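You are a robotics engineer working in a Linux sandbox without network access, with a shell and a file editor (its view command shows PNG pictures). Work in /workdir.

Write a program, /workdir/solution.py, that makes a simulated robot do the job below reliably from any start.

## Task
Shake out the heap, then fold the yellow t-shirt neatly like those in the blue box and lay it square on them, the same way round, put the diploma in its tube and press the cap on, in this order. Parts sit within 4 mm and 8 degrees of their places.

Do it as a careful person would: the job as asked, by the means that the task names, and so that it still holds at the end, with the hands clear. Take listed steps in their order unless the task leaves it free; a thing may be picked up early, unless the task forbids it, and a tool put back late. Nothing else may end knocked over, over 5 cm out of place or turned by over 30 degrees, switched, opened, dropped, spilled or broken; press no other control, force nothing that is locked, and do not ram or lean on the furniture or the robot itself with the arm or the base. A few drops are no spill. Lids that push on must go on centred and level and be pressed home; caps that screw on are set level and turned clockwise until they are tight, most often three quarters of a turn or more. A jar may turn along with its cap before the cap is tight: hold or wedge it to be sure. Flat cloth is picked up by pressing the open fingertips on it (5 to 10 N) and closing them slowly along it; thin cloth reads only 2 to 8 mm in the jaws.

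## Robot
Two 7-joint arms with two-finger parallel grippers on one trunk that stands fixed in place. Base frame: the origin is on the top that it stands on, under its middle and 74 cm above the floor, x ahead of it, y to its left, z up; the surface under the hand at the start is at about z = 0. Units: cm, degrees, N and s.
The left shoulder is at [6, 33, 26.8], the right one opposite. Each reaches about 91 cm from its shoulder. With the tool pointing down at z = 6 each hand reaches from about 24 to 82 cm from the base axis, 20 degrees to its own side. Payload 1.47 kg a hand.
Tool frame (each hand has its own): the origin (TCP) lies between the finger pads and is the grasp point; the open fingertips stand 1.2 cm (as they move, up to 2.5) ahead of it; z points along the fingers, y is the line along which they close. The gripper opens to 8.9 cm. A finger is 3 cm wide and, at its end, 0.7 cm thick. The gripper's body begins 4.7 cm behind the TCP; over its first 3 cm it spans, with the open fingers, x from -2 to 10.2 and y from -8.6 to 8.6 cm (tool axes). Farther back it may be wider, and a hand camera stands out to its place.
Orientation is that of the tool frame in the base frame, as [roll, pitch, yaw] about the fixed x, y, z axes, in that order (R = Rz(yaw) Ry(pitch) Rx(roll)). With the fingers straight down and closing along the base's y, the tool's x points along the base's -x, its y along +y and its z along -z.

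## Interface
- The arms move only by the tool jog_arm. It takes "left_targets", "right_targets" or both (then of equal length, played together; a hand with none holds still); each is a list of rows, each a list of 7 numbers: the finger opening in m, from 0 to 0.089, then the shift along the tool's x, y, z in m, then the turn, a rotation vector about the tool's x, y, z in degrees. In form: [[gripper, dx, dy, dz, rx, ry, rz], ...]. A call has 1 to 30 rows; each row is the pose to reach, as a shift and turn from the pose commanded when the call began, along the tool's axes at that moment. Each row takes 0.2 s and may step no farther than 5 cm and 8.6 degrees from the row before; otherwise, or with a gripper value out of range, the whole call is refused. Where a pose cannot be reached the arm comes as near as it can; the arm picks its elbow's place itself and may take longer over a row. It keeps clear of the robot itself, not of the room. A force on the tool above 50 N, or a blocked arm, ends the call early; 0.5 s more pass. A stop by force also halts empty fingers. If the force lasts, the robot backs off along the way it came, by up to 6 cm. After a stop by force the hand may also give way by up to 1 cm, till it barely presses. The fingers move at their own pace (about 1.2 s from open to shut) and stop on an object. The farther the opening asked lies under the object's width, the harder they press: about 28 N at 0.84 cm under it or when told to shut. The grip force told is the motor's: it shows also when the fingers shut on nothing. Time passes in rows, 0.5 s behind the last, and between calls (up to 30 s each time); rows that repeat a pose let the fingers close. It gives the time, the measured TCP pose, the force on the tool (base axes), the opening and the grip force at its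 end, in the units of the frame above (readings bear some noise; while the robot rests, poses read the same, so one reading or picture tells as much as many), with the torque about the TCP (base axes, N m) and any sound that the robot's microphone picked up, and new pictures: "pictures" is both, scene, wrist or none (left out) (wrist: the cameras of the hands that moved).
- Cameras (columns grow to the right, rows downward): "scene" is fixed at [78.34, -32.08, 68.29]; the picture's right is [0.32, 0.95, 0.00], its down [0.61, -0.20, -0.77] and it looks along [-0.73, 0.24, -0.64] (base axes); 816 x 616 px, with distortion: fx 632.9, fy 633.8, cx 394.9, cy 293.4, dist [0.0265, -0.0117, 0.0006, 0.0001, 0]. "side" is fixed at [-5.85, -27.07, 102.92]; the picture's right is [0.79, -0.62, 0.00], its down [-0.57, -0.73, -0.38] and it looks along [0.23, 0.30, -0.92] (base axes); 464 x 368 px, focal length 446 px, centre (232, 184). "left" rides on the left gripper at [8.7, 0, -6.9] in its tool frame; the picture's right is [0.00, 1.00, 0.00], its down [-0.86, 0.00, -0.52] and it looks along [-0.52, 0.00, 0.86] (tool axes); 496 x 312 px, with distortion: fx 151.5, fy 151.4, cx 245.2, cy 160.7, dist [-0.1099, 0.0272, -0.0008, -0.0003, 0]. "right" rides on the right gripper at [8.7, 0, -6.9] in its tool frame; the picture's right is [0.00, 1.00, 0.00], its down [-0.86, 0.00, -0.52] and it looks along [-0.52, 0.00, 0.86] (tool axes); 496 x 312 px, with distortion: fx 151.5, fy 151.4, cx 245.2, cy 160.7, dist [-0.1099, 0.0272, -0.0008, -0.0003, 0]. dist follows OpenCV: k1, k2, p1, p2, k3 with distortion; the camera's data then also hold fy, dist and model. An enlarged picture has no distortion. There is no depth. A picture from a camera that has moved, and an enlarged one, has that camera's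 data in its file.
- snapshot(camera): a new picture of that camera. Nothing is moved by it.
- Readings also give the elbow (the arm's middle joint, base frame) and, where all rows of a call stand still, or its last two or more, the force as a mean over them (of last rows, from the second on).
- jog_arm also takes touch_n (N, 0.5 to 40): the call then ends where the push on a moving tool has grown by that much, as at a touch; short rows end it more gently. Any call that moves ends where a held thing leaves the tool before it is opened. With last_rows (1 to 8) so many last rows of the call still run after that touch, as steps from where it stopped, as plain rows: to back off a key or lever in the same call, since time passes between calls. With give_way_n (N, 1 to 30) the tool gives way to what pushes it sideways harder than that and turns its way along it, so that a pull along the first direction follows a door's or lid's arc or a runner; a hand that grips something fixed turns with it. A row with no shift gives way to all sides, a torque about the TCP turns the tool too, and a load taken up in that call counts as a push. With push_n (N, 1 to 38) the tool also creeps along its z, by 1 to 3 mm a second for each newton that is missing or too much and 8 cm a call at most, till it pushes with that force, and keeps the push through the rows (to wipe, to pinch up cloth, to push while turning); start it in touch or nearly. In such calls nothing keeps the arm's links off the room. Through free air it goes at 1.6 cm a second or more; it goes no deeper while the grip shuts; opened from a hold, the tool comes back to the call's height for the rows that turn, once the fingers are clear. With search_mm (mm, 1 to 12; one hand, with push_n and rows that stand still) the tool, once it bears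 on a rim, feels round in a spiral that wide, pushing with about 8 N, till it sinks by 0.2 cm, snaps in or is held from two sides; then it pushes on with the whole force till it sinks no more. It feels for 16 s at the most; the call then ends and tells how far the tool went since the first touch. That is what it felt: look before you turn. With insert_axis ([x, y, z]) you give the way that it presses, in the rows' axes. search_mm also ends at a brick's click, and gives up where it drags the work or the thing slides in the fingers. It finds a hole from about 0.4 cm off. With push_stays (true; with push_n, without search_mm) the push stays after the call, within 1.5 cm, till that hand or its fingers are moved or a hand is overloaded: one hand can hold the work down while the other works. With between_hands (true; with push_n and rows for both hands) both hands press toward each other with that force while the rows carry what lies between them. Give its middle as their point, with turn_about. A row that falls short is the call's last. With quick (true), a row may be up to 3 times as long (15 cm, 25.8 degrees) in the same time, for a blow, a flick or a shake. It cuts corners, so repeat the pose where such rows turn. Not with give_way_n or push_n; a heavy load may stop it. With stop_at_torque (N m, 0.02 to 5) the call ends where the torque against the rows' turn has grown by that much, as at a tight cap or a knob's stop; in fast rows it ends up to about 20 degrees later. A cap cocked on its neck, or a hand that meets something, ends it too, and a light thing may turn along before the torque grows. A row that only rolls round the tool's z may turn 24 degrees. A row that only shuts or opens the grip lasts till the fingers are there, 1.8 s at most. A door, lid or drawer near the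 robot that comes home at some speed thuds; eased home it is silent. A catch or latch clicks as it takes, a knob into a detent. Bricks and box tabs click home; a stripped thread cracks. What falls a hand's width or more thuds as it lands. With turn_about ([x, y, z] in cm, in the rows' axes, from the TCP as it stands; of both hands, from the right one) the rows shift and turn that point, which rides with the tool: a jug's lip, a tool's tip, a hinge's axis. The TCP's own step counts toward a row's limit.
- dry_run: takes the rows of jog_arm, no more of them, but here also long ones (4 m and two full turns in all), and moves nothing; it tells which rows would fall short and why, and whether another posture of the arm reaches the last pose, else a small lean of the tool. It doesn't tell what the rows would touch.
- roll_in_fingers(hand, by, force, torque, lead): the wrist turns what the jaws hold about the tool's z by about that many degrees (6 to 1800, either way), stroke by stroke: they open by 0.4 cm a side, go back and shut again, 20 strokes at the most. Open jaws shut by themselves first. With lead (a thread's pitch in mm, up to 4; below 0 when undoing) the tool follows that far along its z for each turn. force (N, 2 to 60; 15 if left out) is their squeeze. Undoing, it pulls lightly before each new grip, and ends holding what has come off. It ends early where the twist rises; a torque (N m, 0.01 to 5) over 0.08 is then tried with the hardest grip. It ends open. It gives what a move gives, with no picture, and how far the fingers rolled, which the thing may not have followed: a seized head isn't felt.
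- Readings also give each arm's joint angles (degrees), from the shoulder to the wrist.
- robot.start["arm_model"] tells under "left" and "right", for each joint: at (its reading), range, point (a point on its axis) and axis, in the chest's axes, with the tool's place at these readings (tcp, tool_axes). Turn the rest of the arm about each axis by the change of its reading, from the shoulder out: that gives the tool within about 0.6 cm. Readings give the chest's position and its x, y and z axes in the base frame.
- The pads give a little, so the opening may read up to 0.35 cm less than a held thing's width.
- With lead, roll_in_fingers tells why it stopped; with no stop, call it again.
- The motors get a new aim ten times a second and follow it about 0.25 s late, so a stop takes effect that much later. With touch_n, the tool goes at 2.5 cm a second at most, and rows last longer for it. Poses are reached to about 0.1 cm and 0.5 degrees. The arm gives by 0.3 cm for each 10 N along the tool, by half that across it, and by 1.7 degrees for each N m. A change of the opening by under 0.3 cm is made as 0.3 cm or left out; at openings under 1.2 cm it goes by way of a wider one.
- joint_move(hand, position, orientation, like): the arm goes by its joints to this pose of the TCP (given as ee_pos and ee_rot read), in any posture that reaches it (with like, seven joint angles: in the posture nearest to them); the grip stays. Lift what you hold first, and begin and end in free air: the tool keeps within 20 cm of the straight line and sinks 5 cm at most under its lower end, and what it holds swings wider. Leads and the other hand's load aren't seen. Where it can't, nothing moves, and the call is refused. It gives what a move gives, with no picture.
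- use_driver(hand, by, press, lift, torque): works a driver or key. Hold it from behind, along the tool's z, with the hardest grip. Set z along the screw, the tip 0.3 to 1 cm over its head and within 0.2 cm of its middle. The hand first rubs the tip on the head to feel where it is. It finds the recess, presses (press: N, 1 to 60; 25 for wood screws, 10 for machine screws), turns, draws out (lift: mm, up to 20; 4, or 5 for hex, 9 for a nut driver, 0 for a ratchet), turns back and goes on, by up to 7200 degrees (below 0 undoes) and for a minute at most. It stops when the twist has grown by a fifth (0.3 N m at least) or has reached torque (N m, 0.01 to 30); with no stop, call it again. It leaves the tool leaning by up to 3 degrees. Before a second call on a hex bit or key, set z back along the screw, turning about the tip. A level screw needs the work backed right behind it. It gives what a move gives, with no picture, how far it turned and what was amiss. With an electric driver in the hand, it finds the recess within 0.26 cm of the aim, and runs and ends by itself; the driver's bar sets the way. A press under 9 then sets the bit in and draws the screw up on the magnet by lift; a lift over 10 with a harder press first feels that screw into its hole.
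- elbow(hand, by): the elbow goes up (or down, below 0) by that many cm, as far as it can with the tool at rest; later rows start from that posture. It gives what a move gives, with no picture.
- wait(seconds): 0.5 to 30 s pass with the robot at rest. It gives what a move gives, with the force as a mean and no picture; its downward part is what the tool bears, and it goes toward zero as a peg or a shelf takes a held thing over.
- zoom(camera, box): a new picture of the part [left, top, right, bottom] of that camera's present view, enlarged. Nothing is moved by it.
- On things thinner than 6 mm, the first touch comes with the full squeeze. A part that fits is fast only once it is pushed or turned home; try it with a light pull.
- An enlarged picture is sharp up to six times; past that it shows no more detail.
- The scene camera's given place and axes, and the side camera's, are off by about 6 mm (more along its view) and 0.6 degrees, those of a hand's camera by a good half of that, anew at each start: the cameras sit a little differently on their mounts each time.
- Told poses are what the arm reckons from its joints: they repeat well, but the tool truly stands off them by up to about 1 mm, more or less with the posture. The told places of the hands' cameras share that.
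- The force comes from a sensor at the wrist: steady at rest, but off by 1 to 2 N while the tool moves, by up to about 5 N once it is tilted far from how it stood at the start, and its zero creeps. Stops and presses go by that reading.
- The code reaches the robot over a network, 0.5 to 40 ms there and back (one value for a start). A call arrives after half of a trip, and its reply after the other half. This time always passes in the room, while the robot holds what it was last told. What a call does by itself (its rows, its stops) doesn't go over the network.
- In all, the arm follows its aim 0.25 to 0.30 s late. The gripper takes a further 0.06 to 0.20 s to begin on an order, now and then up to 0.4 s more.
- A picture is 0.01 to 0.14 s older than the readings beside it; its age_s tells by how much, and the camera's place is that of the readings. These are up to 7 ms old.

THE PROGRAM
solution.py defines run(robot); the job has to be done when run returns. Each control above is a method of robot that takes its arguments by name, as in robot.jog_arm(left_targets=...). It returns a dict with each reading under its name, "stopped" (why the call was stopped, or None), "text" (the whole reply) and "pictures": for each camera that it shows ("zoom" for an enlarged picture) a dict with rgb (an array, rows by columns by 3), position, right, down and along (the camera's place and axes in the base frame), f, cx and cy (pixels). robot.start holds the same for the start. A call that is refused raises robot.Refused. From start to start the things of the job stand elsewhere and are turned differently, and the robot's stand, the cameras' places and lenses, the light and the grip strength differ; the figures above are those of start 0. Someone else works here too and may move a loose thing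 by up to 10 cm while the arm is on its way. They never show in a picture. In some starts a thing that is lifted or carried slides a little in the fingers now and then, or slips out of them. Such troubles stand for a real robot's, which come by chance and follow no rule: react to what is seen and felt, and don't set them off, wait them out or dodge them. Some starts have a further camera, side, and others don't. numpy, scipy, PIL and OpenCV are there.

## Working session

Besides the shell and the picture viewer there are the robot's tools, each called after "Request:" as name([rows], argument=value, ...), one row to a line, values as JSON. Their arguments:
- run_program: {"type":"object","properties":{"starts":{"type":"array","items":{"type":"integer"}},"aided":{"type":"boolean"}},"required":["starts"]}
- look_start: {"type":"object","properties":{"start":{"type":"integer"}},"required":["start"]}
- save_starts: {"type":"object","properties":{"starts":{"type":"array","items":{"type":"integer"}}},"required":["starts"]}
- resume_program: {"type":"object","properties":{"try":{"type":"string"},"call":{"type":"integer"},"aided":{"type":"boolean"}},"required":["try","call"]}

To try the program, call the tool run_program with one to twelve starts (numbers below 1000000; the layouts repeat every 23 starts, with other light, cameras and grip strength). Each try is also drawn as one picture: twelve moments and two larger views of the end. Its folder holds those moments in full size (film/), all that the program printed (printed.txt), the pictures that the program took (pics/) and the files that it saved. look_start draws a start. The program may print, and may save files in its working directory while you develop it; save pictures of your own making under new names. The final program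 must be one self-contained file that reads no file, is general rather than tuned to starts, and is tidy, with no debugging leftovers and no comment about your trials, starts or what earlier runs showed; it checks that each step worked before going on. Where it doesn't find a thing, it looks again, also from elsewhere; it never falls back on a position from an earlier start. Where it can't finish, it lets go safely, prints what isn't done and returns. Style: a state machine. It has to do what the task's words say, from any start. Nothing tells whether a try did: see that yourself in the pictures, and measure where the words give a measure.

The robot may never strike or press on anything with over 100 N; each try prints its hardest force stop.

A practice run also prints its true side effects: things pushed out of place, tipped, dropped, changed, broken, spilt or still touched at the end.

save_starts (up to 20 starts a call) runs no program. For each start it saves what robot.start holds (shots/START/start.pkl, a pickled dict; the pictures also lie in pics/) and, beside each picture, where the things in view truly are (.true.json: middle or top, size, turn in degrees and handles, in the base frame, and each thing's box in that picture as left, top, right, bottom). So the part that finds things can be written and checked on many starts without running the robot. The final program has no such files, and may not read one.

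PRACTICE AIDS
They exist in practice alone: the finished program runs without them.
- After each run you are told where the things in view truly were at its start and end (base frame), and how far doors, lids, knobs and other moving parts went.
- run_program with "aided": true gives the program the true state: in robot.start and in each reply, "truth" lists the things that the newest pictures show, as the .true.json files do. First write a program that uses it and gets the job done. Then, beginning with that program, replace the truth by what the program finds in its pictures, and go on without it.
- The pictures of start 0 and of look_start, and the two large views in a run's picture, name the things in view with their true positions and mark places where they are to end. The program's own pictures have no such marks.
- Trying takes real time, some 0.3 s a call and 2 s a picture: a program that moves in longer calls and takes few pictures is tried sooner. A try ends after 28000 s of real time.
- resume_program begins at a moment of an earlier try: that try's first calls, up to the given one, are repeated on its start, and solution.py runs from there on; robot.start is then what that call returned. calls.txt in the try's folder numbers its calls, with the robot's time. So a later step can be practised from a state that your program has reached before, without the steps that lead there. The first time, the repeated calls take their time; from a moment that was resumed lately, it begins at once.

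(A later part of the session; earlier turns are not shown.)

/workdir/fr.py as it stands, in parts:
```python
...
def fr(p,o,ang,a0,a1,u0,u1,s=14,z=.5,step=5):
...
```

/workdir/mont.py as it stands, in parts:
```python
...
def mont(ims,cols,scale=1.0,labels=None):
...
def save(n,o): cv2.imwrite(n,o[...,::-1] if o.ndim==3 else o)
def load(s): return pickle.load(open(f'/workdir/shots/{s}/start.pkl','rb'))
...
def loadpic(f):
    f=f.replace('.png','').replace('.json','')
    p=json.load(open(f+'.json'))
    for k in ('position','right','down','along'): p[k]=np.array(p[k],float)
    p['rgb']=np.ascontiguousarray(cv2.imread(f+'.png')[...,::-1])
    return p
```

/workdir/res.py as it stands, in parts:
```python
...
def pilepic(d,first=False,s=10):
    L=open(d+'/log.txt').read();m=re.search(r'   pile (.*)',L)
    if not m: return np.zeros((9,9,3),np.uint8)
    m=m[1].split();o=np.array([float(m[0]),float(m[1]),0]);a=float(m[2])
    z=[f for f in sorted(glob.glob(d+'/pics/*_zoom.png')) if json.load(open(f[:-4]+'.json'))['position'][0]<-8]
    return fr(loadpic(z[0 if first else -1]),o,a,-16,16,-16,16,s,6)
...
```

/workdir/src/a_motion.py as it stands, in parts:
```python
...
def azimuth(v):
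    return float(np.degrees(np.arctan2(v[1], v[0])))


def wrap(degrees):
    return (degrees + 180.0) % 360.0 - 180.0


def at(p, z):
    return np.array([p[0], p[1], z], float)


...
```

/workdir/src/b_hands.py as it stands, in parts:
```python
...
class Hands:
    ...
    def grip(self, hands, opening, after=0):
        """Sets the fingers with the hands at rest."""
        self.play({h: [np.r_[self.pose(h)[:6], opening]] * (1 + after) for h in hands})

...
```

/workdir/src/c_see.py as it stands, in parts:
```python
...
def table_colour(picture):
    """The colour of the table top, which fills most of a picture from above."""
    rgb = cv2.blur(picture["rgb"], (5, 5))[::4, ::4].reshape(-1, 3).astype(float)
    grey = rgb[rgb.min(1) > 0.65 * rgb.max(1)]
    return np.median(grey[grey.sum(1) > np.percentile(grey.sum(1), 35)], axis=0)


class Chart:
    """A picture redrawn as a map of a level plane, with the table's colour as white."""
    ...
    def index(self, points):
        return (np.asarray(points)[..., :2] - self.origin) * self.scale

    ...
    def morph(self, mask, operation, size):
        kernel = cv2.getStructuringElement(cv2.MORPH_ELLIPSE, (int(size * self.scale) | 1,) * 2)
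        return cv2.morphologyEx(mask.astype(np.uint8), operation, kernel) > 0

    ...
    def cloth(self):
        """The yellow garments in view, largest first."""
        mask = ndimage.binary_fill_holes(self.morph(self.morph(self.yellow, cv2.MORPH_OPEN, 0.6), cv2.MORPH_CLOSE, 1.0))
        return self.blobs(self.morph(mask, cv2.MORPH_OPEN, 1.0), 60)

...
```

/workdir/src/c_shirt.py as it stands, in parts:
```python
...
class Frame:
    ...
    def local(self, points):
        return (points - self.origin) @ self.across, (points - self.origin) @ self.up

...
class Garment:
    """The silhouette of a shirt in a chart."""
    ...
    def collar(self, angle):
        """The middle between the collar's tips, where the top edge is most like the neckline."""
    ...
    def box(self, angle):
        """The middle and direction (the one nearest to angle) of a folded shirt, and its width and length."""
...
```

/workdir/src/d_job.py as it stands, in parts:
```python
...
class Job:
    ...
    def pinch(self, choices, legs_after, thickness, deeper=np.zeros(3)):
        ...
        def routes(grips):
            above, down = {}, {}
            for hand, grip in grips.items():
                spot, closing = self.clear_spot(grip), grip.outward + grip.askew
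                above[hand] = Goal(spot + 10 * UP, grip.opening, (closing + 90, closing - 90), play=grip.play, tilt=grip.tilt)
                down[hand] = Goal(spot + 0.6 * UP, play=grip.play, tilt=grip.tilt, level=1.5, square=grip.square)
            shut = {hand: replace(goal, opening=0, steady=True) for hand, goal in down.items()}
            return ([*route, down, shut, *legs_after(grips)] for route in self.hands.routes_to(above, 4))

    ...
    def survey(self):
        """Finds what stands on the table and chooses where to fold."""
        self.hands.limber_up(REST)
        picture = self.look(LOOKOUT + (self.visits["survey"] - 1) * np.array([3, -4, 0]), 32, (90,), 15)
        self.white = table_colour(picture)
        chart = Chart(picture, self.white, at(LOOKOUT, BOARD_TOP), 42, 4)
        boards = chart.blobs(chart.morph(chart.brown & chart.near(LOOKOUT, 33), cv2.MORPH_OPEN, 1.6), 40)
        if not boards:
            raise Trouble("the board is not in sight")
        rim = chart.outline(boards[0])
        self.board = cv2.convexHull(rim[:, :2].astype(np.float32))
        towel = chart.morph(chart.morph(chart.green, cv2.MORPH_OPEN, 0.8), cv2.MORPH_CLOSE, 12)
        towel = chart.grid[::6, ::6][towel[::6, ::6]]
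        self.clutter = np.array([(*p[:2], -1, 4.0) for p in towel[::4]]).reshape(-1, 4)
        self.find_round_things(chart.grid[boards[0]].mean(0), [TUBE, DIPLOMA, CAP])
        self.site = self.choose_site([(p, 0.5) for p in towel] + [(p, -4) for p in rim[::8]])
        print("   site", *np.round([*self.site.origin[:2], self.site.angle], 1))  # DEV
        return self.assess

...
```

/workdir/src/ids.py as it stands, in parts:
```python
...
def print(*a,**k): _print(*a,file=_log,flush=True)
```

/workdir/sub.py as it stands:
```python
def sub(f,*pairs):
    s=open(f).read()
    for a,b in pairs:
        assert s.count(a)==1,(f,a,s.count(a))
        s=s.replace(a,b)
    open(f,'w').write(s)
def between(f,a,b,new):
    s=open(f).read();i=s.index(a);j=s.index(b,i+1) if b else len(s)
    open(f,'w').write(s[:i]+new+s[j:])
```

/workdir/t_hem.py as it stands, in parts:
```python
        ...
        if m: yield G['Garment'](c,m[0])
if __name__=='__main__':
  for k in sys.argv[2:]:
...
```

View /workdir/v/b.png

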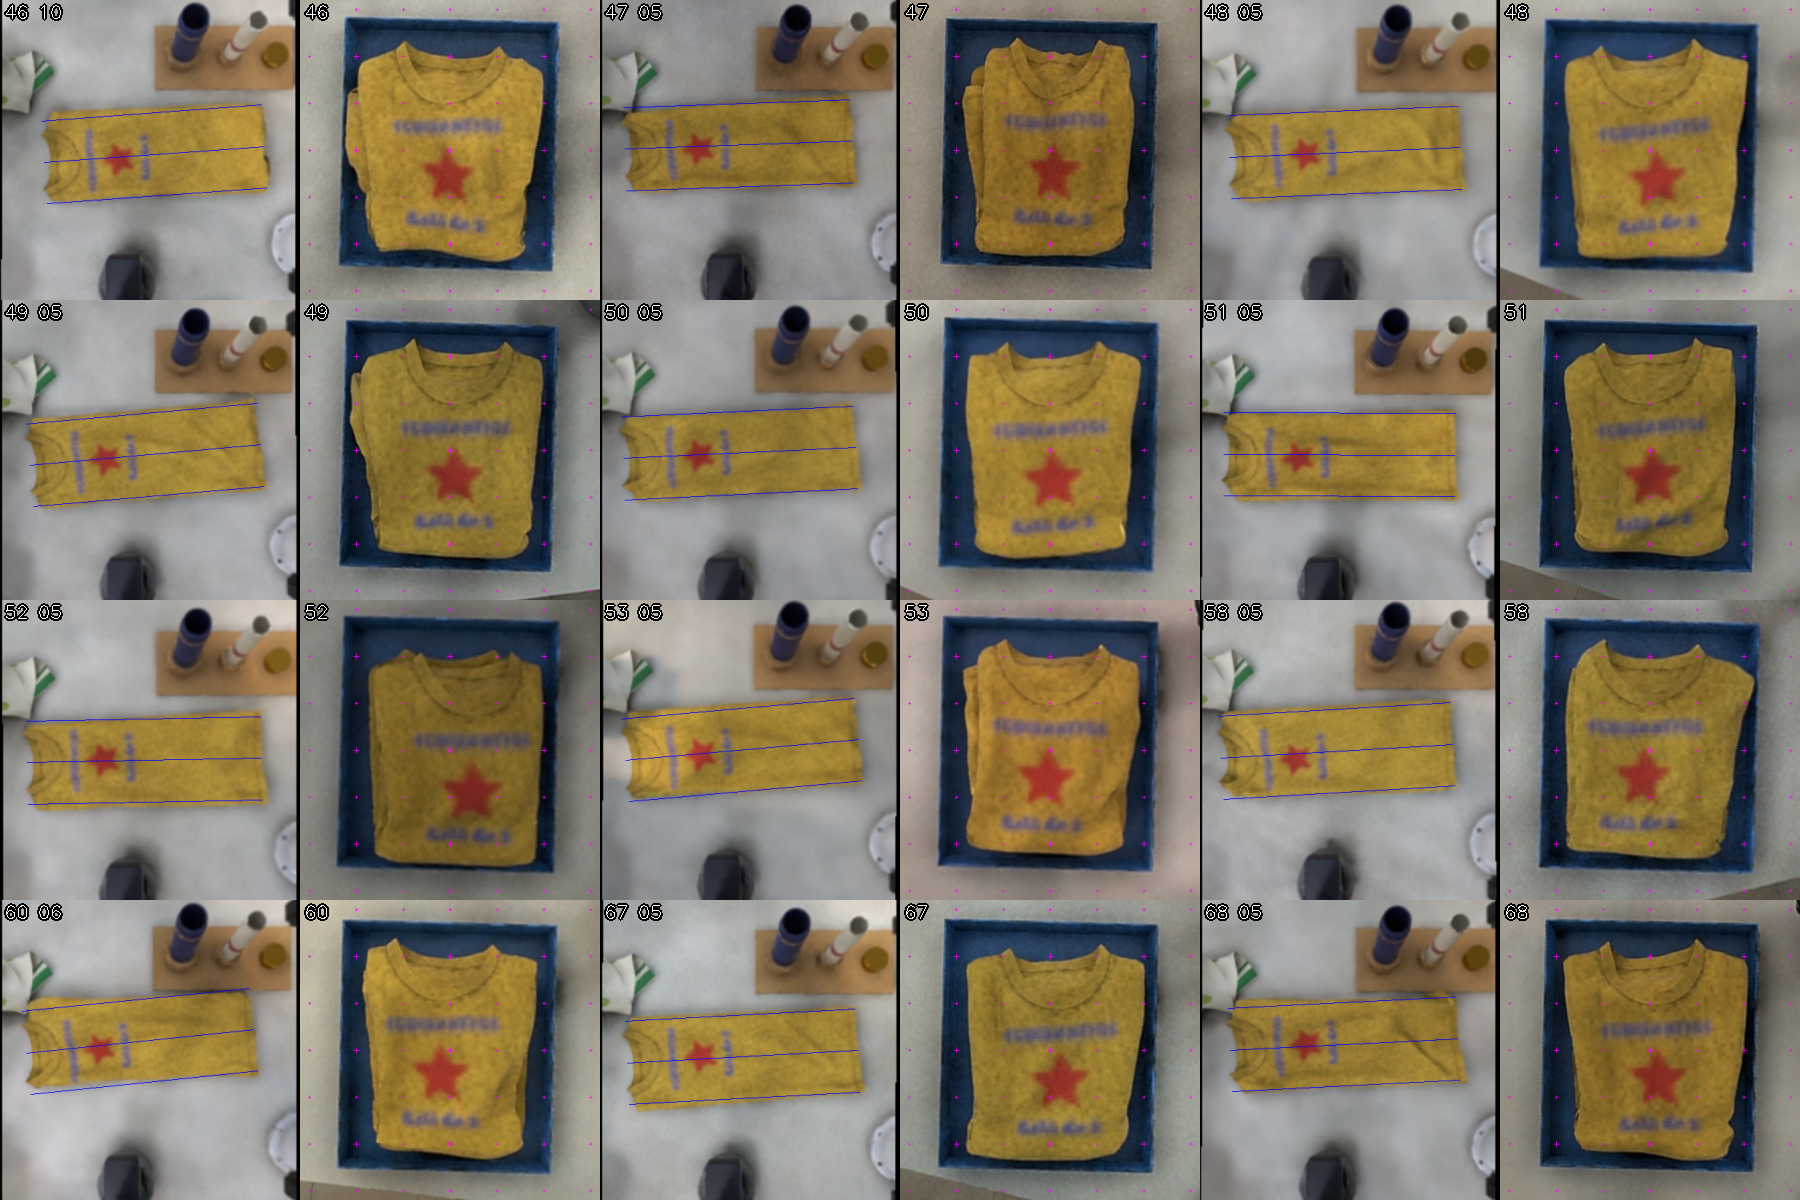

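View /workdir/v/a.png

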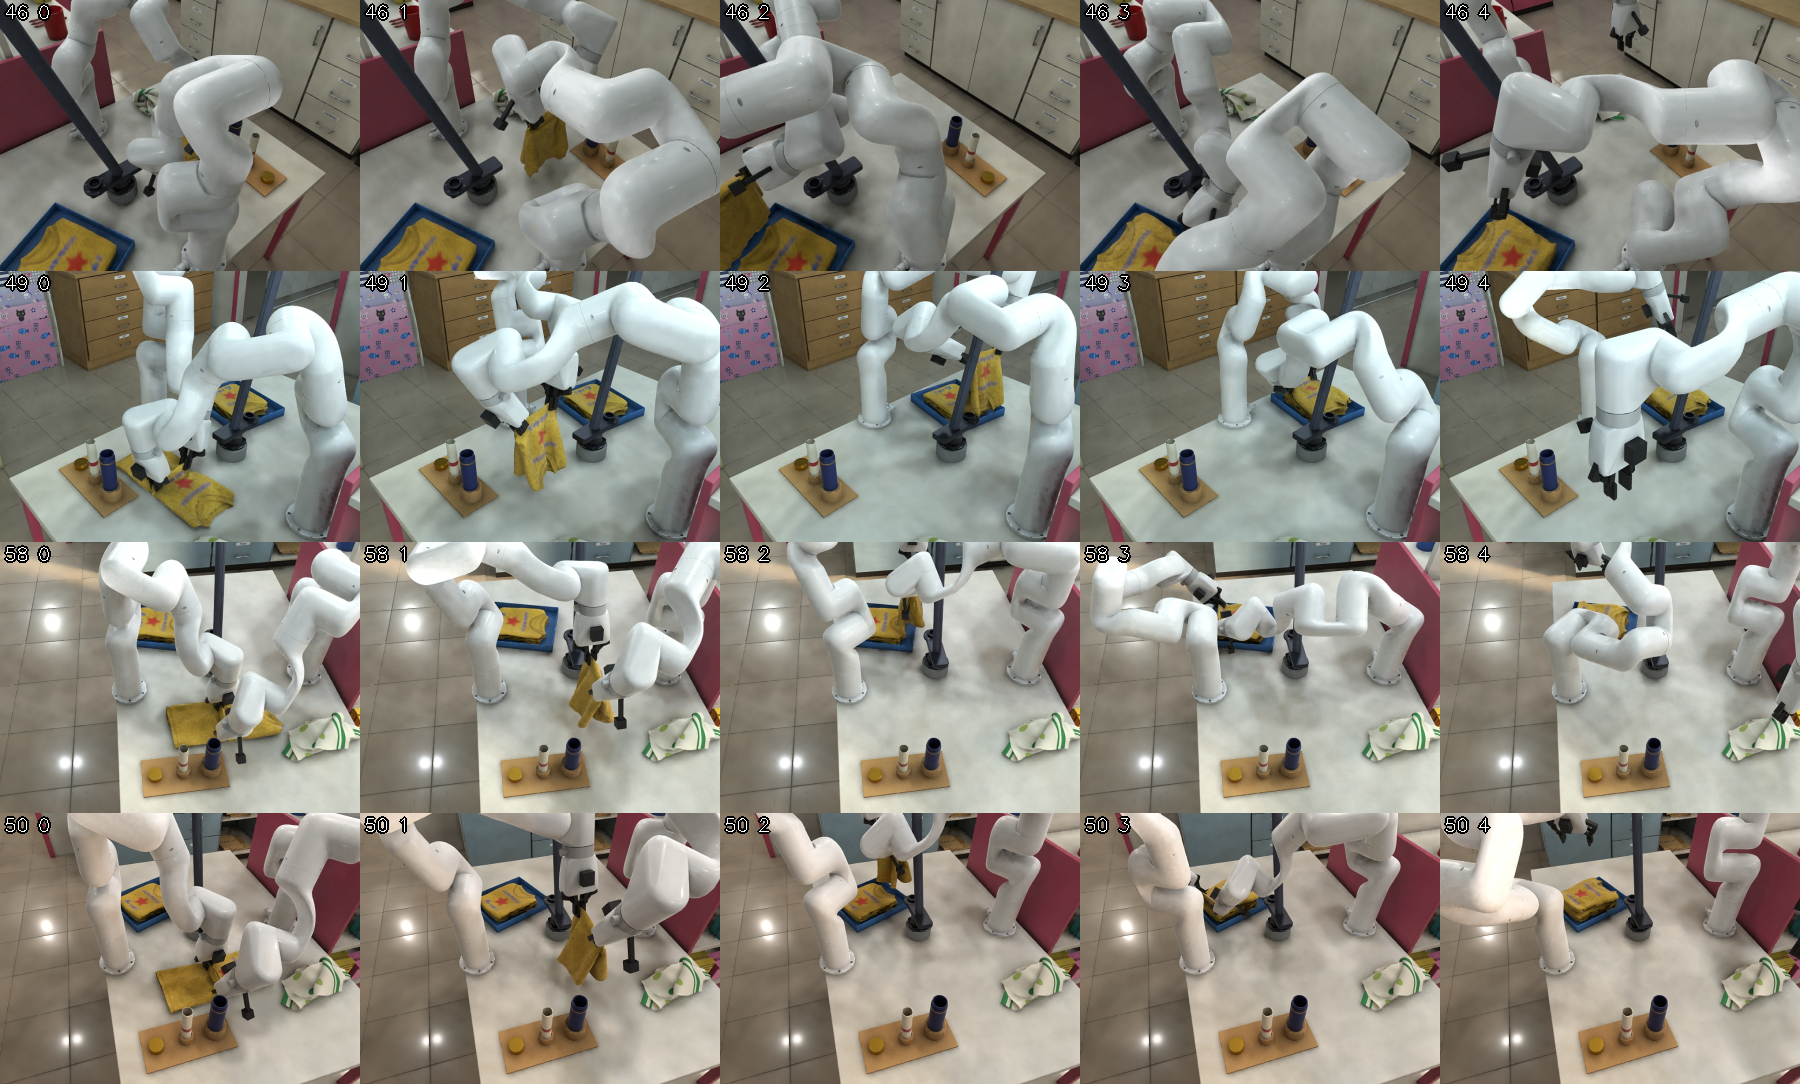

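```bash
cd /workdir; cat > tab.py <<'E'
import sys,re,glob
for run in sys.argv[1:]:
  for d in sorted(glob.glob(f'runs/{run}_start*')):
    L=[re.sub(r' Q .*','',l.rstrip()) for l in open(d+'/log.txt')]
    idx=[i for i,l in enumerate(L) if l=='STATE stack']
    if not idx: continue
    S=L[idx[-1]:]
    p=[l for l in S[:14] if ' pinch l:' in l]
    if len(p)<2: continue
    t=[float(l[1:l.index('|')]) for l in p]
    f=lambda l:re.findall(r'[lr]:\[[^\]]*\] (\[[^\]]*\]) F\[[^\]]*\] w([\d.]+)',l)
    lay=[l for l in S if ' lay l:' in l and 'r:' in l and float(f(l)[0][1])<2]
    res=[l for l in S if 'RESULT' in l]
    pile=[l for l in L if l.startswith('   pile')][-1].split()[1:4]
    print(d[5:],' '.join(pile),'|',*[a+' '+b for a,b in f(p[-1])],'dt%.0f'%(t[-1]-t[-2]),'|',*[b for a,b in f(lay[-1])] if lay else '',res[-1][10:].replace(', ',' ') if res else '')
E
python tab.py 019 021 022; ls runs/022_start46 | head -30; cat runs/022_start46/printed.txt | tail -20
```

```text
019_start25 -24.4 -18.2 111.2 | [6,29,4] 0.69 [189,14,0] 0.72 dt4 | 0.63 0.69 [0.7 -0.6 -1.0 19.2 22.0 2.5 0.8 -0.6 0.1 -4.1]
019_start26 -23.3 -18.2 82.8 | [-171,29,14] 0.65 [195,-13,-15] 0.59 dt14 | 0.52 0.56 [0.1 0.7 -4.2 19.9 22.1 2.8 2.2 2.1 1.3 -2.3]
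019_start27 -22.8 -15.0 112.6 | [2,20,1] 0.78 [195,-5,0] 0.78 dt5 | 0.67 0.70 [-0.2 0.8 -0.9 17.0 22.8 1.2 2.4 -0.6 -0.9 -2.9]
019_start28 -23.9 -18.8 108.8 | [4,20,2] 0.75 [193,0,-2] 0.81 dt5 | 0.72 0.75 [0.4 0.0 -2.0 17.8 22.5 2.3 1.1 -1.1 -0.6 -2.6]
019_start29 -26.8 -16.8 82.3 | [10,36,5] 0.70 [191,11,2] 0.70 dt5 | 0.67 0.67 [0.5 -0.3 -0.2 17.5 21.6 1.3 0.7 0.8 0.6 -3.4]
019_start31 -26.5 -19.3 91.1 | [9,18,4] 0.72 [188,-5,-1] 0.72 dt5 | 0.68 0.68 [0.4 0.5 -0.9 16.9 22.1 0.6 1.5 -0.7 -0.7 -3.4]
019_start32 -23.4 -15.2 81.2 | [8,34,6] 0.81 [183,12,0] 0.71 dt5 | 0.71 0.68 [0.4 -0.5 -5.4 17.1 21.3 2.0 0.7 -0.8 -1.3 -3.1]
019_start33 -28.0 -13.4 89.4 | [5,28,13] 0.53 [179,9,-1] 0.77 dt5 | 0.49 0.73 [0.3 -0.4 1.3 17.8 21.7 1.6 0.9 -0.3 -0.3 -2.7]
021_start34 -24.3 -18.3 80.7 | [4,18,3] 0.76 [189,2,-2] 0.72 dt9 | 0.72 0.72 [-0.2 -0.4 -0.0 16.8 21.8 1.2 1.0 1.3 0.1 -2.7]
021_start35 -25.6 -18.1 75.9 | [8,15,14] 0.72 dt4 | 0.72 0.65 [0.0 -1.2 -4.2 17.9 22.0 2.0 2.2 -0.6 2.1 -3.3]
021_start36 -25.4 -16.2 104.8 | [7,15,2] 0.81 [191,-12,-6] 0.70 dt6 | 0.70 0.67 [0.6 -0.1 -1.4 17.4 22.9 1.9 1.3 1.0 1.5 -2.2]
021_start37 -27.0 -19.7 97.2 | [4,14,1] 0.66 [196,-1,-9] 0.62 dt5 | 0.66 0.82 [-0.6 -1.1 3.6 17.8 22.1 2.1 2.0 1.8 1.8 -2.8]
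021_start38 -22.5 -15.7 109.7 | [-179,14,2] 0.87 [192,-23,-13] 0.64 dt13 | 0.71 0.48 [-0.3 0.1 0.7 19.8 22.9 2.9 1.4 1.3 0.5 -2.3]
021_start39 -24.8 -17.0 81.8 | [6,13,2] 0.72 [192,-15,-2] 0.88 dt5 | 0.65 0.76 [-0.5 0.8 -3.1 18.2 22.3 2.3 1.9 -0.0 -0.5 -2.3]
021_start40 -26.4 -21.2 90.1 | [2,24,4] 0.67 [187,5,-1] 0.83 dt5 | 0.67 0.72 [0.5 -0.6 -2.2 17.7 22.2 1.7 1.0 -0.0 0.5 -3.1]
021_start41 -23.8 -17.8 87.9 | [5,28,4] 0.68 [179,18,-1] 0.77 dt5 | 0.68 0.68 [-0.2 -0.6 -2.3 18.3 22.1 1.2 1.1 -0.6 -0.6 -3.4]
021_start42 -25.6 -14.6 86.5 | [2,14,4] 0.72 [188,0,-4] 0.72 dt5 | 0.65 0.68 [0.3 -0.4 -1.2 16.9 21.7 0.7 1.0 1.6 0.4 -2.8]
021_start43 -26.8 -19.9 85.1 | [3,29,2] 0.70 [183,19,1] 0.70 dt5 | 0.62 0.66 [0.2 -0.7 0.5 19.2 22.3 2.6 1.0 -0.6 -1.6 -4.4]
021_start45 -24.0 -16.9 94.6 | [-175,32,11] 0.79 dt5 | 0.76 0.69 [1.1 -0.7 -9.8 18.7 21.9 4.2 1.5 1.6 0.6 -3.0]
022_start46 -23.3 -11.0 117.2 | [-171,8,1] 0.79 [187,-32,-4] 0.72 dt5 | 0.72 0.68 [-0.6 -0.2 -5.9 18.9 21.7 2.5 1.3 -0.3 0.7 -2.5]
022_start47 -23.2 -12.7 114.1 | [4,14,1] 0.82 [191,-5,-1] 0.82 dt5 | 0.71 0.75 [-0.0 -0.0 0.5 16.5 22.3 0.8 1.2 1.6 0.3 -2.4]
022_start48 -23.8 -17.8 111.5 | [5,17,2] 0.72 [191,-1,-1] 0.76 dt5 | 0.65 0.72 [0.5 -0.3 0.8 17.5 22.1 1.8 1.0 -0.6 0.2 -2.9]
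022_start49 -23.2 -18.3 82.6 | [-172,14,3] 0.79 [194,-24,-6] 0.65 dt9 | 0.68 0.61 [-0.2 -0.2 -2.4 18.3 22.4 2.2 1.2 0.8 0.8 -2.6]
022_start50 -23.0 -15.2 112.7 | [10,27,5] 0.75 [184,8,0] 0.73 dt4 | 0.68 0.68 [0.1 -0.3 0.0 16.8 22.2 1.0 1.0 0.2 0.2 -3.0]
022_start51 -24.0 -18.9 108.5 | [7,23,3] 0.75 [189,9,1] 0.80 dt5 | 0.68 0.75 [0.1 -0.1 0.0 16.7 22.1 0.6 1.0 -0.2 0.1 -2.8]
022_start52 -26.7 -17.7 82.4 | [8,21,3] 0.76 [194,7,2] 0.69 dt5 | 0.71 0.64 [0.6 -1.1 -0.2 17.6 22.3 1.4 1.6 -0.3 1.7 -3.6]
022_start53 -24.1 -15.0 93.5 | [5,17,2] 0.67 [192,-1,0] 0.80 dt5 | 0.67 0.71 [0.0 -0.2 -1.9 17.1 21.8 1.0 0.8 -0.1 -0.3 -2.9]
022_start58 -25.6 -17.8 75.7 | [3,21,1] 0.76 [191,5,1] 0.84 dt4 | 0.64 0.80 [0.2 -0.3 -5.3 17.5 21.9 2.4 0.8 -1.2 -0.7 -2.7]
022_start60 -26.9 -19.3 96.7 | [3,4,0] 0.72 [189,-15,-3] 0.72 dt5 | 0.72 0.68 [-0.1 -0.2 -2.0 16.7 22.1 0.7 0.9 -1.1 -0.8 -2.4]
022_start67 -25.3 -19.7 103.5 | [4,16,1] 0.77 [195,4,1] 0.72 dt5 | 0.64 0.67 [0.3 -0.7 -2.1 17.5 22.2 1.7 1.2 -0.4 0.8 -2.7]
022_start68 -23.7 -17.1 94.1 | [8,4,1] 0.67 [192,-12,-3] 0.72 dt6 | 0.64 0.72 [0.7 -0.2 -1.5 17.8 22.4 1.9 1.1 -0.7 0.3 -2.9]
calls.txt
dbg_01.png
dbg_02.png
dbg_03.png
dbg_04.png
dbg_05.png
dbg_06.png
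dbg_07.png
dbg_08.png
dbg_09.png
dbg_10.png
film
film.png
log.txt
pics
printed.txt
solution.py
```

```bash
cd /workdir; cat t_st.py; cat ft.sh; cat mk.sh; ls *.py | tr '\n' ' '
```

```text
import sys,re,glob,time
args=sys.argv[1:];sys.argv=['x','020']
exec(open('/workdir/fake2.py').read())
for a in args:
    run,k=a.split(':');k=int(k);RUN=run
    out=[];G['print']=lambda *a,**k:out.append(' '.join(map(str,a)))
    r=F2(k%23,k);j=J(r);j.visits['survey']=1;j.survey();j.folds=2;any(j.assess().__name__=='measure_pile' for _ in r.shirt)
    j.measure_pile();out.clear();t=time.time()
    try: j.stack();j.check_stack()
    except G['Trouble'] as e: out.append('EXC '+str(e))
    if os.environ.get('V'): builtins.print(*[re.sub(r' Q .*','',o)[:220] for o in out],sep='\n')
    P=[o for o in out if '] pinch l' in o]
    builtins.print(a,*(re.findall(r'[lr]:\S+ \S+',P[-1]) if P else []),*[x for o in out for x in re.findall(r'<\d+ [-\d.]+>|!!\w+=(?:-|0)[\d.]+|EXC.*',o)],round(time.time()-t),flush=True)
sh mk.sh d_job dev2 >/dev/null
export OMP_NUM_THREADS=1 OPENBLAS_NUM_THREADS=1
python fake2.py $1 $2 > /tmp/o1.txt & python fake2.py $1 $3 > /tmp/o2.txt; wait
cat /tmp/o1.txt /tmp/o2.txt > /tmp/o.txt
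python - <<'F'
import re
for part in open('/tmp/o.txt').read().split('--- ')[1:]:
    L=part.split('\n');out=[]
    for l in L:
        m=re.search(r'<(\d+) ([-\d.]+)>',l);w=[x for x in re.findall(r'!!(\w+=[-\d.]+)',l) if float(x.split('=')[1])<1.0]
        if (m and (int(m[1]) or float(m[2])<1.7)) or w: out.append(f"{l.split('.')[0][1:]}:{l.split()[1]}{m[0] if m else ''}{','.join(w)}")
        if l.startswith('EXC'): out.append(l[:150])
    print(L[0],re.findall(r'\n\[(\S+)\]',part)[-1],'el',part.count('ELBOW'),*out)
F
cat src/a_motion.py src/b_hands.py $(ls src/c_*.py 2>/dev/null) src/ids.py src/dev.py $(for f in "$@"; do echo src/$f.py; done) > solution.py; date
carve.py crop.py dv.py fake.py fake2.py fr.py last.py meas.py mont.py nk.py nk2.py o.py res.py seq.py show.py sk.py sm.py solution.py sub.py t.py t2.py t3.py t4.py t5.py t6.py t7.py t8.py t_hem.py t_map.py t_out.py t_rec.py t_rev.py t_st.py t_tube.py tab.py tr.py 
```

```bash
cd /workdir; cp src/d_job.py src/old_job8.py; export OMP_NUM_THREADS=1 OPENBLAS_NUM_THREADS=1
python - <<'E'
from sub import *
sub('src/d_job.py',("(closing + 90, closing - 90), play=grip.play, tilt=grip.tilt)","(closing - 90, closing + 90)[:1 if grip.square and hand=='left' else 2], play=grip.play, tilt=grip.tilt)"))
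E
sh mk.sh d_job dev2; (python t_st.py 022:46 022:49 021:38 > /tmp/a.txt &  python t_st.py 021:45 019:26 022:47 > /tmp/b.txt; wait); cat /tmp/a.txt /tmp/b.txt
```

```text
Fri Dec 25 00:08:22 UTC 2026
022:46 l:[29.5,-6.5,1.4] [15,11,3] r:[17.7,-7.0,1.5] [188,-15,-2] <0 2.6> <2 1.4> <0 1.6> <1 1.6> <0 1.8> <1 1.8> <0 2.8> 21
022:49 l:[29.1,-3.4,1.5] [6,15,2] r:[17.3,-4.5,1.2] [194,-2,0] <0 2.6> <0 2.0> <0 2.5> <1 2.5> <0 2.5> <1 2.5> <0 2.6> 5
021:38 l:[29.1,-3.3,1.5] [6,17,2] r:[16.9,-3.8,1.2] [191,4,1] <0 2.6> <0 2.1> <0 2.1> <1 2.1> <0 2.4> <1 2.4> <0 2.9> 4
021:45 l:[30.9,-2.2,1.5] [9,16,3] r:[19.0,-3.0,1.2] [190,2,0] <0 2.6> <0 2.0> <0 2.0> <1 2.0> <0 2.1> <1 2.1> <0 1.9> 4
019:26 l:[29.1,-2.5,1.6] [4,21,1] r:[16.8,-3.1,1.3] [192,9,2] <0 2.6> <0 2.3> <0 2.5> <1 2.5> <0 2.5> <1 2.5> <0 3.0> 4
022:47 l:[30.5,-2.8,1.5] [4,14,1] r:[19.2,-3.5,1.2] [192,-5,-1] <0 2.6> <0 1.7> <0 1.8> <1 1.8> <0 2.1> <1 2.1> <0 3.2> 6
```

```bash
cd /workdir; cat mont.py fr.py; sed -n 1,60p fake2.py
```

```text
import sys,pickle,numpy as np,cv2
def mont(ims,cols,scale=1.0,labels=None):
    ims=[cv2.resize(i,None,fx=scale,fy=scale,interpolation=cv2.INTER_AREA if scale<1 else cv2.INTER_CUBIC) for i in ims]
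    h=max(i.shape[0] for i in ims);w=max(i.shape[1] for i in ims)
    rows=(len(ims)+cols-1)//cols
    o=np.zeros((rows*h,cols*w,3),np.uint8)
    for k,i in enumerate(ims):
        if i.ndim==2: i=np.dstack([i]*3)
        i=i.copy()
        if labels: 
            cv2.putText(i,str(labels[k]),(4,18),0,0.6,(0,0,0),3);cv2.putText(i,str(labels[k]),(4,18),0,0.6,(255,255,255),1)
        o[k//cols*h:k//cols*h+i.shape[0],k%cols*w:k%cols*w+i.shape[1]]=i
    return o
def save(n,o): cv2.imwrite(n,o[...,::-1] if o.ndim==3 else o)
def load(s): return pickle.load(open(f'/workdir/shots/{s}/start.pkl','rb'))
def project(p,P):
    P=np.asarray(P,float)-p['position']
    x=P@p['right'];y=P@p['down'];z=P@p['along']
    z=np.where(z<1e-3,1e-3,z)
    x=x/z;y=y/z
    if p.get('dist') is not None:
        k1,k2,p1,p2,k3=p['dist'];r=x*x+y*y
        g=1+k1*r+k2*r*r+k3*r**3
        x,y=x*g+2*p1*x*y+p2*(r+2*x*x),y*g+p1*(r+2*y*y)+2*p2*x*y
    return np.stack([x*p['f']+p['cx'],y*p.get('fy',p['f'])+p['cy']],-1)
def ortho(p,x0=-55,x1=60,y0=-50,y1=55,s=8,z=0,grid=True):
    xs=np.arange(x1,x0,-1/s);ys=np.arange(y1,y0,-1/s)
    X,Y=np.meshgrid(xs,ys,indexing='ij')
    uv=project(p,np.stack([X,Y,X*0+z],-1)).astype(np.float32)
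    o=cv2.remap(p['rgb'],uv[...,0],uv[...,1],cv2.INTER_CUBIC)
    if grid:
        for x in range(-100,100,10):
            for y in range(-100,100,10):
                c=(int((y1-y)*s),int((x1-x)*s))
                cv2.drawMarker(o,c,(255,0,255),cv2.MARKER_CROSS,7)
            cv2.putText(o,str(x),(2,int((x1-x)*s)+4),0,0.4,(255,0,255),1)
            cv2.putText(o,str(x),(int((y1-x)*s)-8,12),0,0.4,(255,0,255),1)
    return o
import json
def loadpic(f):
    f=f.replace('.png','').replace('.json','')
    p=json.load(open(f+'.json'))
    for k in ('position','right','down','along'): p[k]=np.array(p[k],float)
    p['rgb']=np.ascontiguousarray(cv2.imread(f+'.png')[...,::-1])
    return p
# ortho view in a frame: fr(pic, origin, angle, a0,a1,u0,u1,s,z)
from mont import *
def fr(p,o,ang,a0,a1,u0,u1,s=14,z=.5,step=5):
    up=np.array([np.cos(np.radians(ang)),np.sin(np.radians(ang)),0]);ac=np.array([up[1],-up[0],0])
    U,A=np.meshgrid(np.arange(u1,u0,-1/s),np.arange(a0,a1,1/s),indexing='ij')
    P=np.r_[o[:2],z]+U[...,None]*up+A[...,None]*ac
    uv=project(p,P).astype(np.float32);im=cv2.remap(p['rgb'],uv[...,0],uv[...,1],cv2.INTER_CUBIC)
    for a in range(-50,50,step):
        for u in range(-50,50,step):
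            cv2.drawMarker(im,(int((a-a0)*s),int((u1-u)*s)),(255,0,255),cv2.MARKER_CROSS,9 if a%10==0 and u%10==0 else 4)
    return im
# offline stand-in that replays the pictures of a real run; usage: fake2.py run start...
import sys,pickle,builtins,numpy as np,cv2,os,traceback,glob,json
src=open('fake.py').read().split('for k in sys.argv')[0];exec(src)
os.makedirs('/tmp/f',exist_ok=True);os.chdir('/tmp/f');sys.path.insert(0,'/workdir')
from mont import loadpic
J=G['Job'];RUN=sys.argv[1]
class F2(Fake):
    def __init__(s,k,d):
        Fake.__init__(s,k);Z=[loadpic(f) for f in sorted(glob.glob(f'/workdir/runs/{RUN}_start{d}/pics/*zoom.png'))]
        s.shirt=[z for z in Z if z['position'][2]>49];s.pile=[z for z in Z if z['position'][0]<-8];s.round=[z for z in Z if z['position'][0]>0 and 42<z['position'][2]<46]
        s.scene=loadpic(sorted(glob.glob(f'/workdir/runs/{RUN}_start{d}/pics/*scene.png'))[1]);s.n=0;s.m=0
    def snapshot(s,camera): return {'pictures':{camera:s.scene}}
    def reply(s,extra=''):
        d=Fake.reply(s,extra)
        for h in s.a:
            w=d[h+'_width'];d[h+'_width']=2.65 if abs(w-1.9)<.01 else 4.36 if abs(w-3.4)<.01 else max(.7,w);E=s.__dict__.setdefault('E',set());v=G['V']('slip')
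            if v and v[1]==h and G['_S']['done'] and 'x' not in E and w==0: E|={h,'x'}
            if w>1: E.discard(h)
            if h in E: d[h+'_width']=0
            d[h+'_grasp_force']=20*(d[h+'_width']>w)
        return d
    def jog_arm(s,**kw):
        G['THINGS']=job[0].hands.things
        if kw.get('touch_n') and 'left_targets' in kw:
            for h in('left','right'): kw[h+'_targets']=kw[h+'_targets'][:max(1,len(kw[h+'_targets'])-5)]
            return {**Fake.jog_arm(s,**kw),'stopped':'as was asked'}
        return Fake.jog_arm(s,**kw)
job=[0]
def enlarge(s,middle,reach):
    r=s.robot;names=[x.name for x in traceback.extract_stack()]
    if 'see_pile' in names: return r.pile[-('check_stack' in names)]
    if 'find_round_things' in names or 'check_cap' in names: return r.round[0]
    if 'see_shirt' in names: r.n=min(r.n+1,len(r.shirt)-1)
    return r.shirt[r.n]
J.enlarge=enlarge
loc=J.locate
def locate(s,thing):
    f=G['find_round'];G['find_round']=lambda c,t:s.found[t]
    try: return loc(s,thing)
    finally: G['find_round']=f
J.locate=locate
cc=J.check_cap
def check_cap(s):
    f=G['find_round'];G['find_round']=lambda c,t:s.found[t]
    try: return cc(s)
    finally: G['find_round']=f
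J.cap_height=lambda s:.8
ct=J.check_tube
def check_tube(s):
    f=G['find_round'];G['find_round']=lambda c,t:(c.pale.fill(bool(s.visits['insert_diploma'])),s.found[G['TUBE']])[1]
    try: return ct(s)
    finally: G['find_round']=f
J.check_tube=check_tube
i0=J.__init__
def init(s,r): i0(s,r);job[0]=s
J.__init__=init
for a in sys.argv[2:]:
    k=int(a);builtins.print('---',a);G['run'](F2(k%23,k))
```

```bash
cd /workdir; cat > ov.py <<'E'
# ov.py runs... : outline of the finished pile against the pile before, from the run's pictures alone
import sys,glob,json,re,os
from mont import *
from fr import fr
G={};exec(''.join(open(f'src/{n}.py').read() for n in('a_motion','c_see','c_shirt')),G);globals().update({k:G[k] for k in('Chart','Garment','Frame','table_colour','at','azimuth','wrap')})
def top(p,white,z):
    c=Chart(p,white,at(p['position'],z),28,8)
    for m in c.cloth():
        g=Garment(c,m);ar=c.morph(m,cv2.MORPH_DILATE,3)&~m
        if g.star is not None and c.blue[ar].mean()>.3: return g
def measure(d):
    Z=[(f,json.load(open(f[:-4]+'.json'))['position']) for f in sorted(glob.glob(d+'/pics/*_zoom.png'))]
    white=table_colour(loadpic(Z[0][0]));z=[f for f,p in Z if p[0]<-8]
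    if len(z)<2: return
    a=top(loadpic(z[0]),white,4.6);p=loadpic(z[-1]);b=top(p,white,5.6)
    if b is None: return
    P,S=a.box(azimuth(a.cells.mean(0)-a.star));F,S2=b.box(P.angle)
    x,y=P.local(b.edge);rows=[(np.abs(y-u)<3.4) for u in(7,0,-7)]
    X,Y=F.local(b.edge)
    return dict(P=P,p=p,left=[-x[r].min()-S[0]/2 for r in rows],right=[x[r].max()-S[0]/2 for r in rows],ends=[y.max()-S[1]/2,-y.min()-S[1]/2],ang=wrap(F.angle-P.angle),size=S2-S,
      out=max(np.abs(X).max()-S2[0]/2,np.abs(Y).max()-S2[1]/2),collar=F.local(b.collar(F.angle))[0],star=np.subtract(P.local(b.star),P.local(a.star)))
if __name__=='__main__':
  A=[];ims=[];lab=[]
  for run in sys.argv[1:]:
    for d in sorted(glob.glob(f'runs/{run}_start*'),key=lambda d:int(d.split('start')[1])):
        m=measure(d);lab.append(d.split('start')[1])
        if not m: print(d[5:],'-');ims.append(np.zeros((300,300,3),np.uint8));continue
        v=np.r_[m['left'],m['right'],m['ends'],m['ang'],m['size'],m['out'],m['collar'],m['star']];A.append(v)
        print('%-14s L %4.1f %4.1f %4.1f R %4.1f %4.1f %4.1f ends %4.1f %4.1f ang %4.1f dsize %4.1f %4.1f out %3.1f collar %4.1f star %4.1f %4.1f'%(d[5:],*v))
        ims.append(cv2.resize(fr(m['p'],m['P'].origin,m['P'].angle,-16,16,-16,16,14,5.6),(300,300),interpolation=cv2.INTER_AREA))
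  print('median',np.median(A,0).round(1).tolist());save('v/a.png',mont(ims,6,1,lab))
E
python ov.py 019 021 022
```

```text
019_start22 -
019_start23 -
019_start24 -
019_start25    L  1.3  1.0 -0.1 R  2.7  1.8  1.4 ends -0.1  1.0 ang -1.1 dsize  2.0  0.6 out 1.1 collar -0.6 star  1.0 -1.5
019_start26    L  2.2  2.4  0.8 R  2.9  2.4  1.1 ends  2.4  0.3 ang -4.0 dsize  3.3  1.6 out 1.0 collar  2.1 star  1.6  1.4
019_start27    L  1.3  1.1  0.2 R  0.6  0.4 -0.2 ends  2.5  0.3 ang -1.0 dsize  0.4  2.1 out 1.0 collar -0.6 star -0.8  0.9
019_start28    L  1.1  0.9 -0.0 R  2.4  1.4  0.3 ends  1.3  0.9 ang -1.7 dsize  1.0  1.6 out 1.3 collar -0.9 star -0.1  0.6
019_start29    L  0.7  0.1 -0.3 R  1.4  1.2  0.4 ends  0.3  0.9 ang -0.2 dsize  0.6  0.7 out 0.9 collar  0.8 star  1.2 -0.7
019_start30 -
019_start31    L  0.0 -0.1 -0.0 R  0.8  0.6  0.3 ends  1.5  0.2 ang -1.2 dsize -0.0  1.3 out 0.5 collar -0.7 star -0.1  0.2
019_start32    L  0.0 -0.1  0.6 R  2.1  1.3  0.4 ends  0.6  0.8 ang -5.3 dsize  0.5  0.8 out 0.9 collar -0.8 star -0.9 -0.5
019_start33    L  0.7  0.7  0.0 R  1.6  1.4 -0.2 ends  0.4  1.0 ang  1.4 dsize  1.0  0.9 out 1.1 collar -0.2 star  0.3 -0.1
021_start34    L  1.3  1.2 -0.1 R  0.4  0.3 -0.3 ends  0.5  1.2 ang  0.1 dsize  0.0  1.1 out 1.1 collar  1.3 star  0.1 -0.0
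021_start35    L  1.5  1.3 -0.3 R  2.1  1.5  0.1 ends -0.3  2.4 ang -4.3 dsize  1.2  1.3 out 1.5 collar -0.8 star  2.2 -1.5
021_start36    L  0.1  0.0 -0.2 R  2.0  1.7  0.4 ends  1.4  1.3 ang -1.6 dsize  0.7  2.2 out 0.8 collar  0.8 star  2.4  0.7
021_start37    L  1.9  2.2  1.8 R  0.2  0.1  0.1 ends  0.3  2.1 ang  3.8 dsize  1.2  1.5 out 1.0 collar  1.8 star  1.6 -0.7
021_start38    L  2.9  3.0  1.2 R  2.2  2.1  0.2 ends  1.5  1.0 ang  0.7 dsize  2.9  2.1 out 1.2 collar  1.3 star  0.6  0.9
021_start39    L  2.4  2.2  0.5 R  2.0  0.6 -0.3 ends  2.1 -0.0 ang -2.9 dsize  1.7  1.7 out 1.2 collar -0.0 star -0.9  1.6
021_start40    L  0.3  0.2 -0.2 R  1.9  1.7  0.6 ends  0.3  1.1 ang -2.1 dsize  0.7  1.0 out 0.8 collar -0.0 star  1.1 -0.5
021_start41    L  1.4  1.3  0.7 R  1.2  1.1  0.2 ends  0.3  1.3 ang -2.0 dsize  1.3  1.0 out 0.8 collar -0.7 star -0.7 -0.8
021_start42    L  0.1 -0.0 -0.0 R  0.9  0.7  0.3 ends  0.6  1.2 ang -1.1 dsize  0.1  1.0 out 0.5 collar  1.7 star  0.9 -0.1
021_start43    L  1.9  1.1  0.1 R  2.7  2.7  0.6 ends  0.0  1.1 ang  0.6 dsize  2.0  0.8 out 1.5 collar -0.4 star -1.1 -1.9
021_start44 -
021_start45    L  0.1  0.1  0.2 R  4.3  3.6  2.1 ends  0.9  1.7 ang -9.8 dsize  2.1  1.4 out 1.4 collar  1.9 star  1.5 -0.7
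022_start46    L  2.4  2.6  1.0 R  1.4  1.3 -0.0 ends  0.9  1.4 ang -6.0 dsize  2.2  1.0 out 1.1 collar -0.3 star  0.0  0.3
022_start47    L  1.0  0.8 -0.3 R  0.5  0.5 -0.1 ends  1.3  1.0 ang  0.4 dsize -0.0  1.9 out 0.9 collar  1.4 star  0.6  0.6
022_start48    L  0.6  0.2 -0.2 R  1.9  1.4  0.6 ends  1.0  1.1 ang  0.8 dsize  0.8  1.4 out 1.2 collar -0.5 star  0.9 -0.1
022_start49    L  2.2  2.3  0.2 R  1.5  1.2  0.4 ends  1.3  1.4 ang -2.3 dsize  1.8  1.9 out 1.4 collar  0.7 star  0.7  0.2
022_start50    L  0.5  0.4 -0.4 R  1.1  0.2 -0.0 ends  0.8  1.1 ang  0.0 dsize -0.0  1.4 out 1.0 collar  0.2 star  0.5 -0.1
022_start51    L  0.7  0.2 -0.3 R  0.6  0.6  0.0 ends  1.1  0.9 ang -0.0 dsize  0.1  1.5 out 0.8 collar -0.2 star  0.4  0.2
022_start52    L  0.0 -0.1 -0.4 R  1.3  1.5  0.9 ends -0.2  1.8 ang -0.3 dsize  0.6  1.2 out 0.6 collar -0.6 star  2.5 -1.5
022_start53    L  0.7  0.5  0.3 R  1.1  1.0 -0.4 ends  0.9  0.7 ang -2.0 dsize  0.3  1.0 out 0.8 collar -0.1 star -0.2 -0.0
022_start58    L  0.5  0.5  0.4 R  2.5  1.1  0.1 ends  0.9  1.0 ang -5.2 dsize  0.7  1.1 out 1.3 collar -1.2 star -0.6  0.3
022_start60    L  0.8  0.3 -0.3 R  0.7  0.4 -0.5 ends  1.1  1.1 ang -2.3 dsize -0.0  1.3 out 0.9 collar -1.1 star -0.8  0.6
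022_start67    L  0.3  0.1  0.3 R  1.8  1.6  0.2 ends  0.3  1.3 ang -2.0 dsize  0.6  1.3 out 1.0 collar -0.2 star  1.4 -0.3
022_start68    L  0.8  0.2 -0.4 R  2.0  2.1  0.8 ends  1.0  1.2 ang -1.4 dsize  1.1  1.7 out 1.1 collar -0.9 star  1.2 -0.1
median [0.8, 0.5, -0.0, 1.6, 1.3, 0.2, 0.9, 1.1, -1.4, 0.7, 1.3, 1.0, -0.2, 0.6, -0.1]
```

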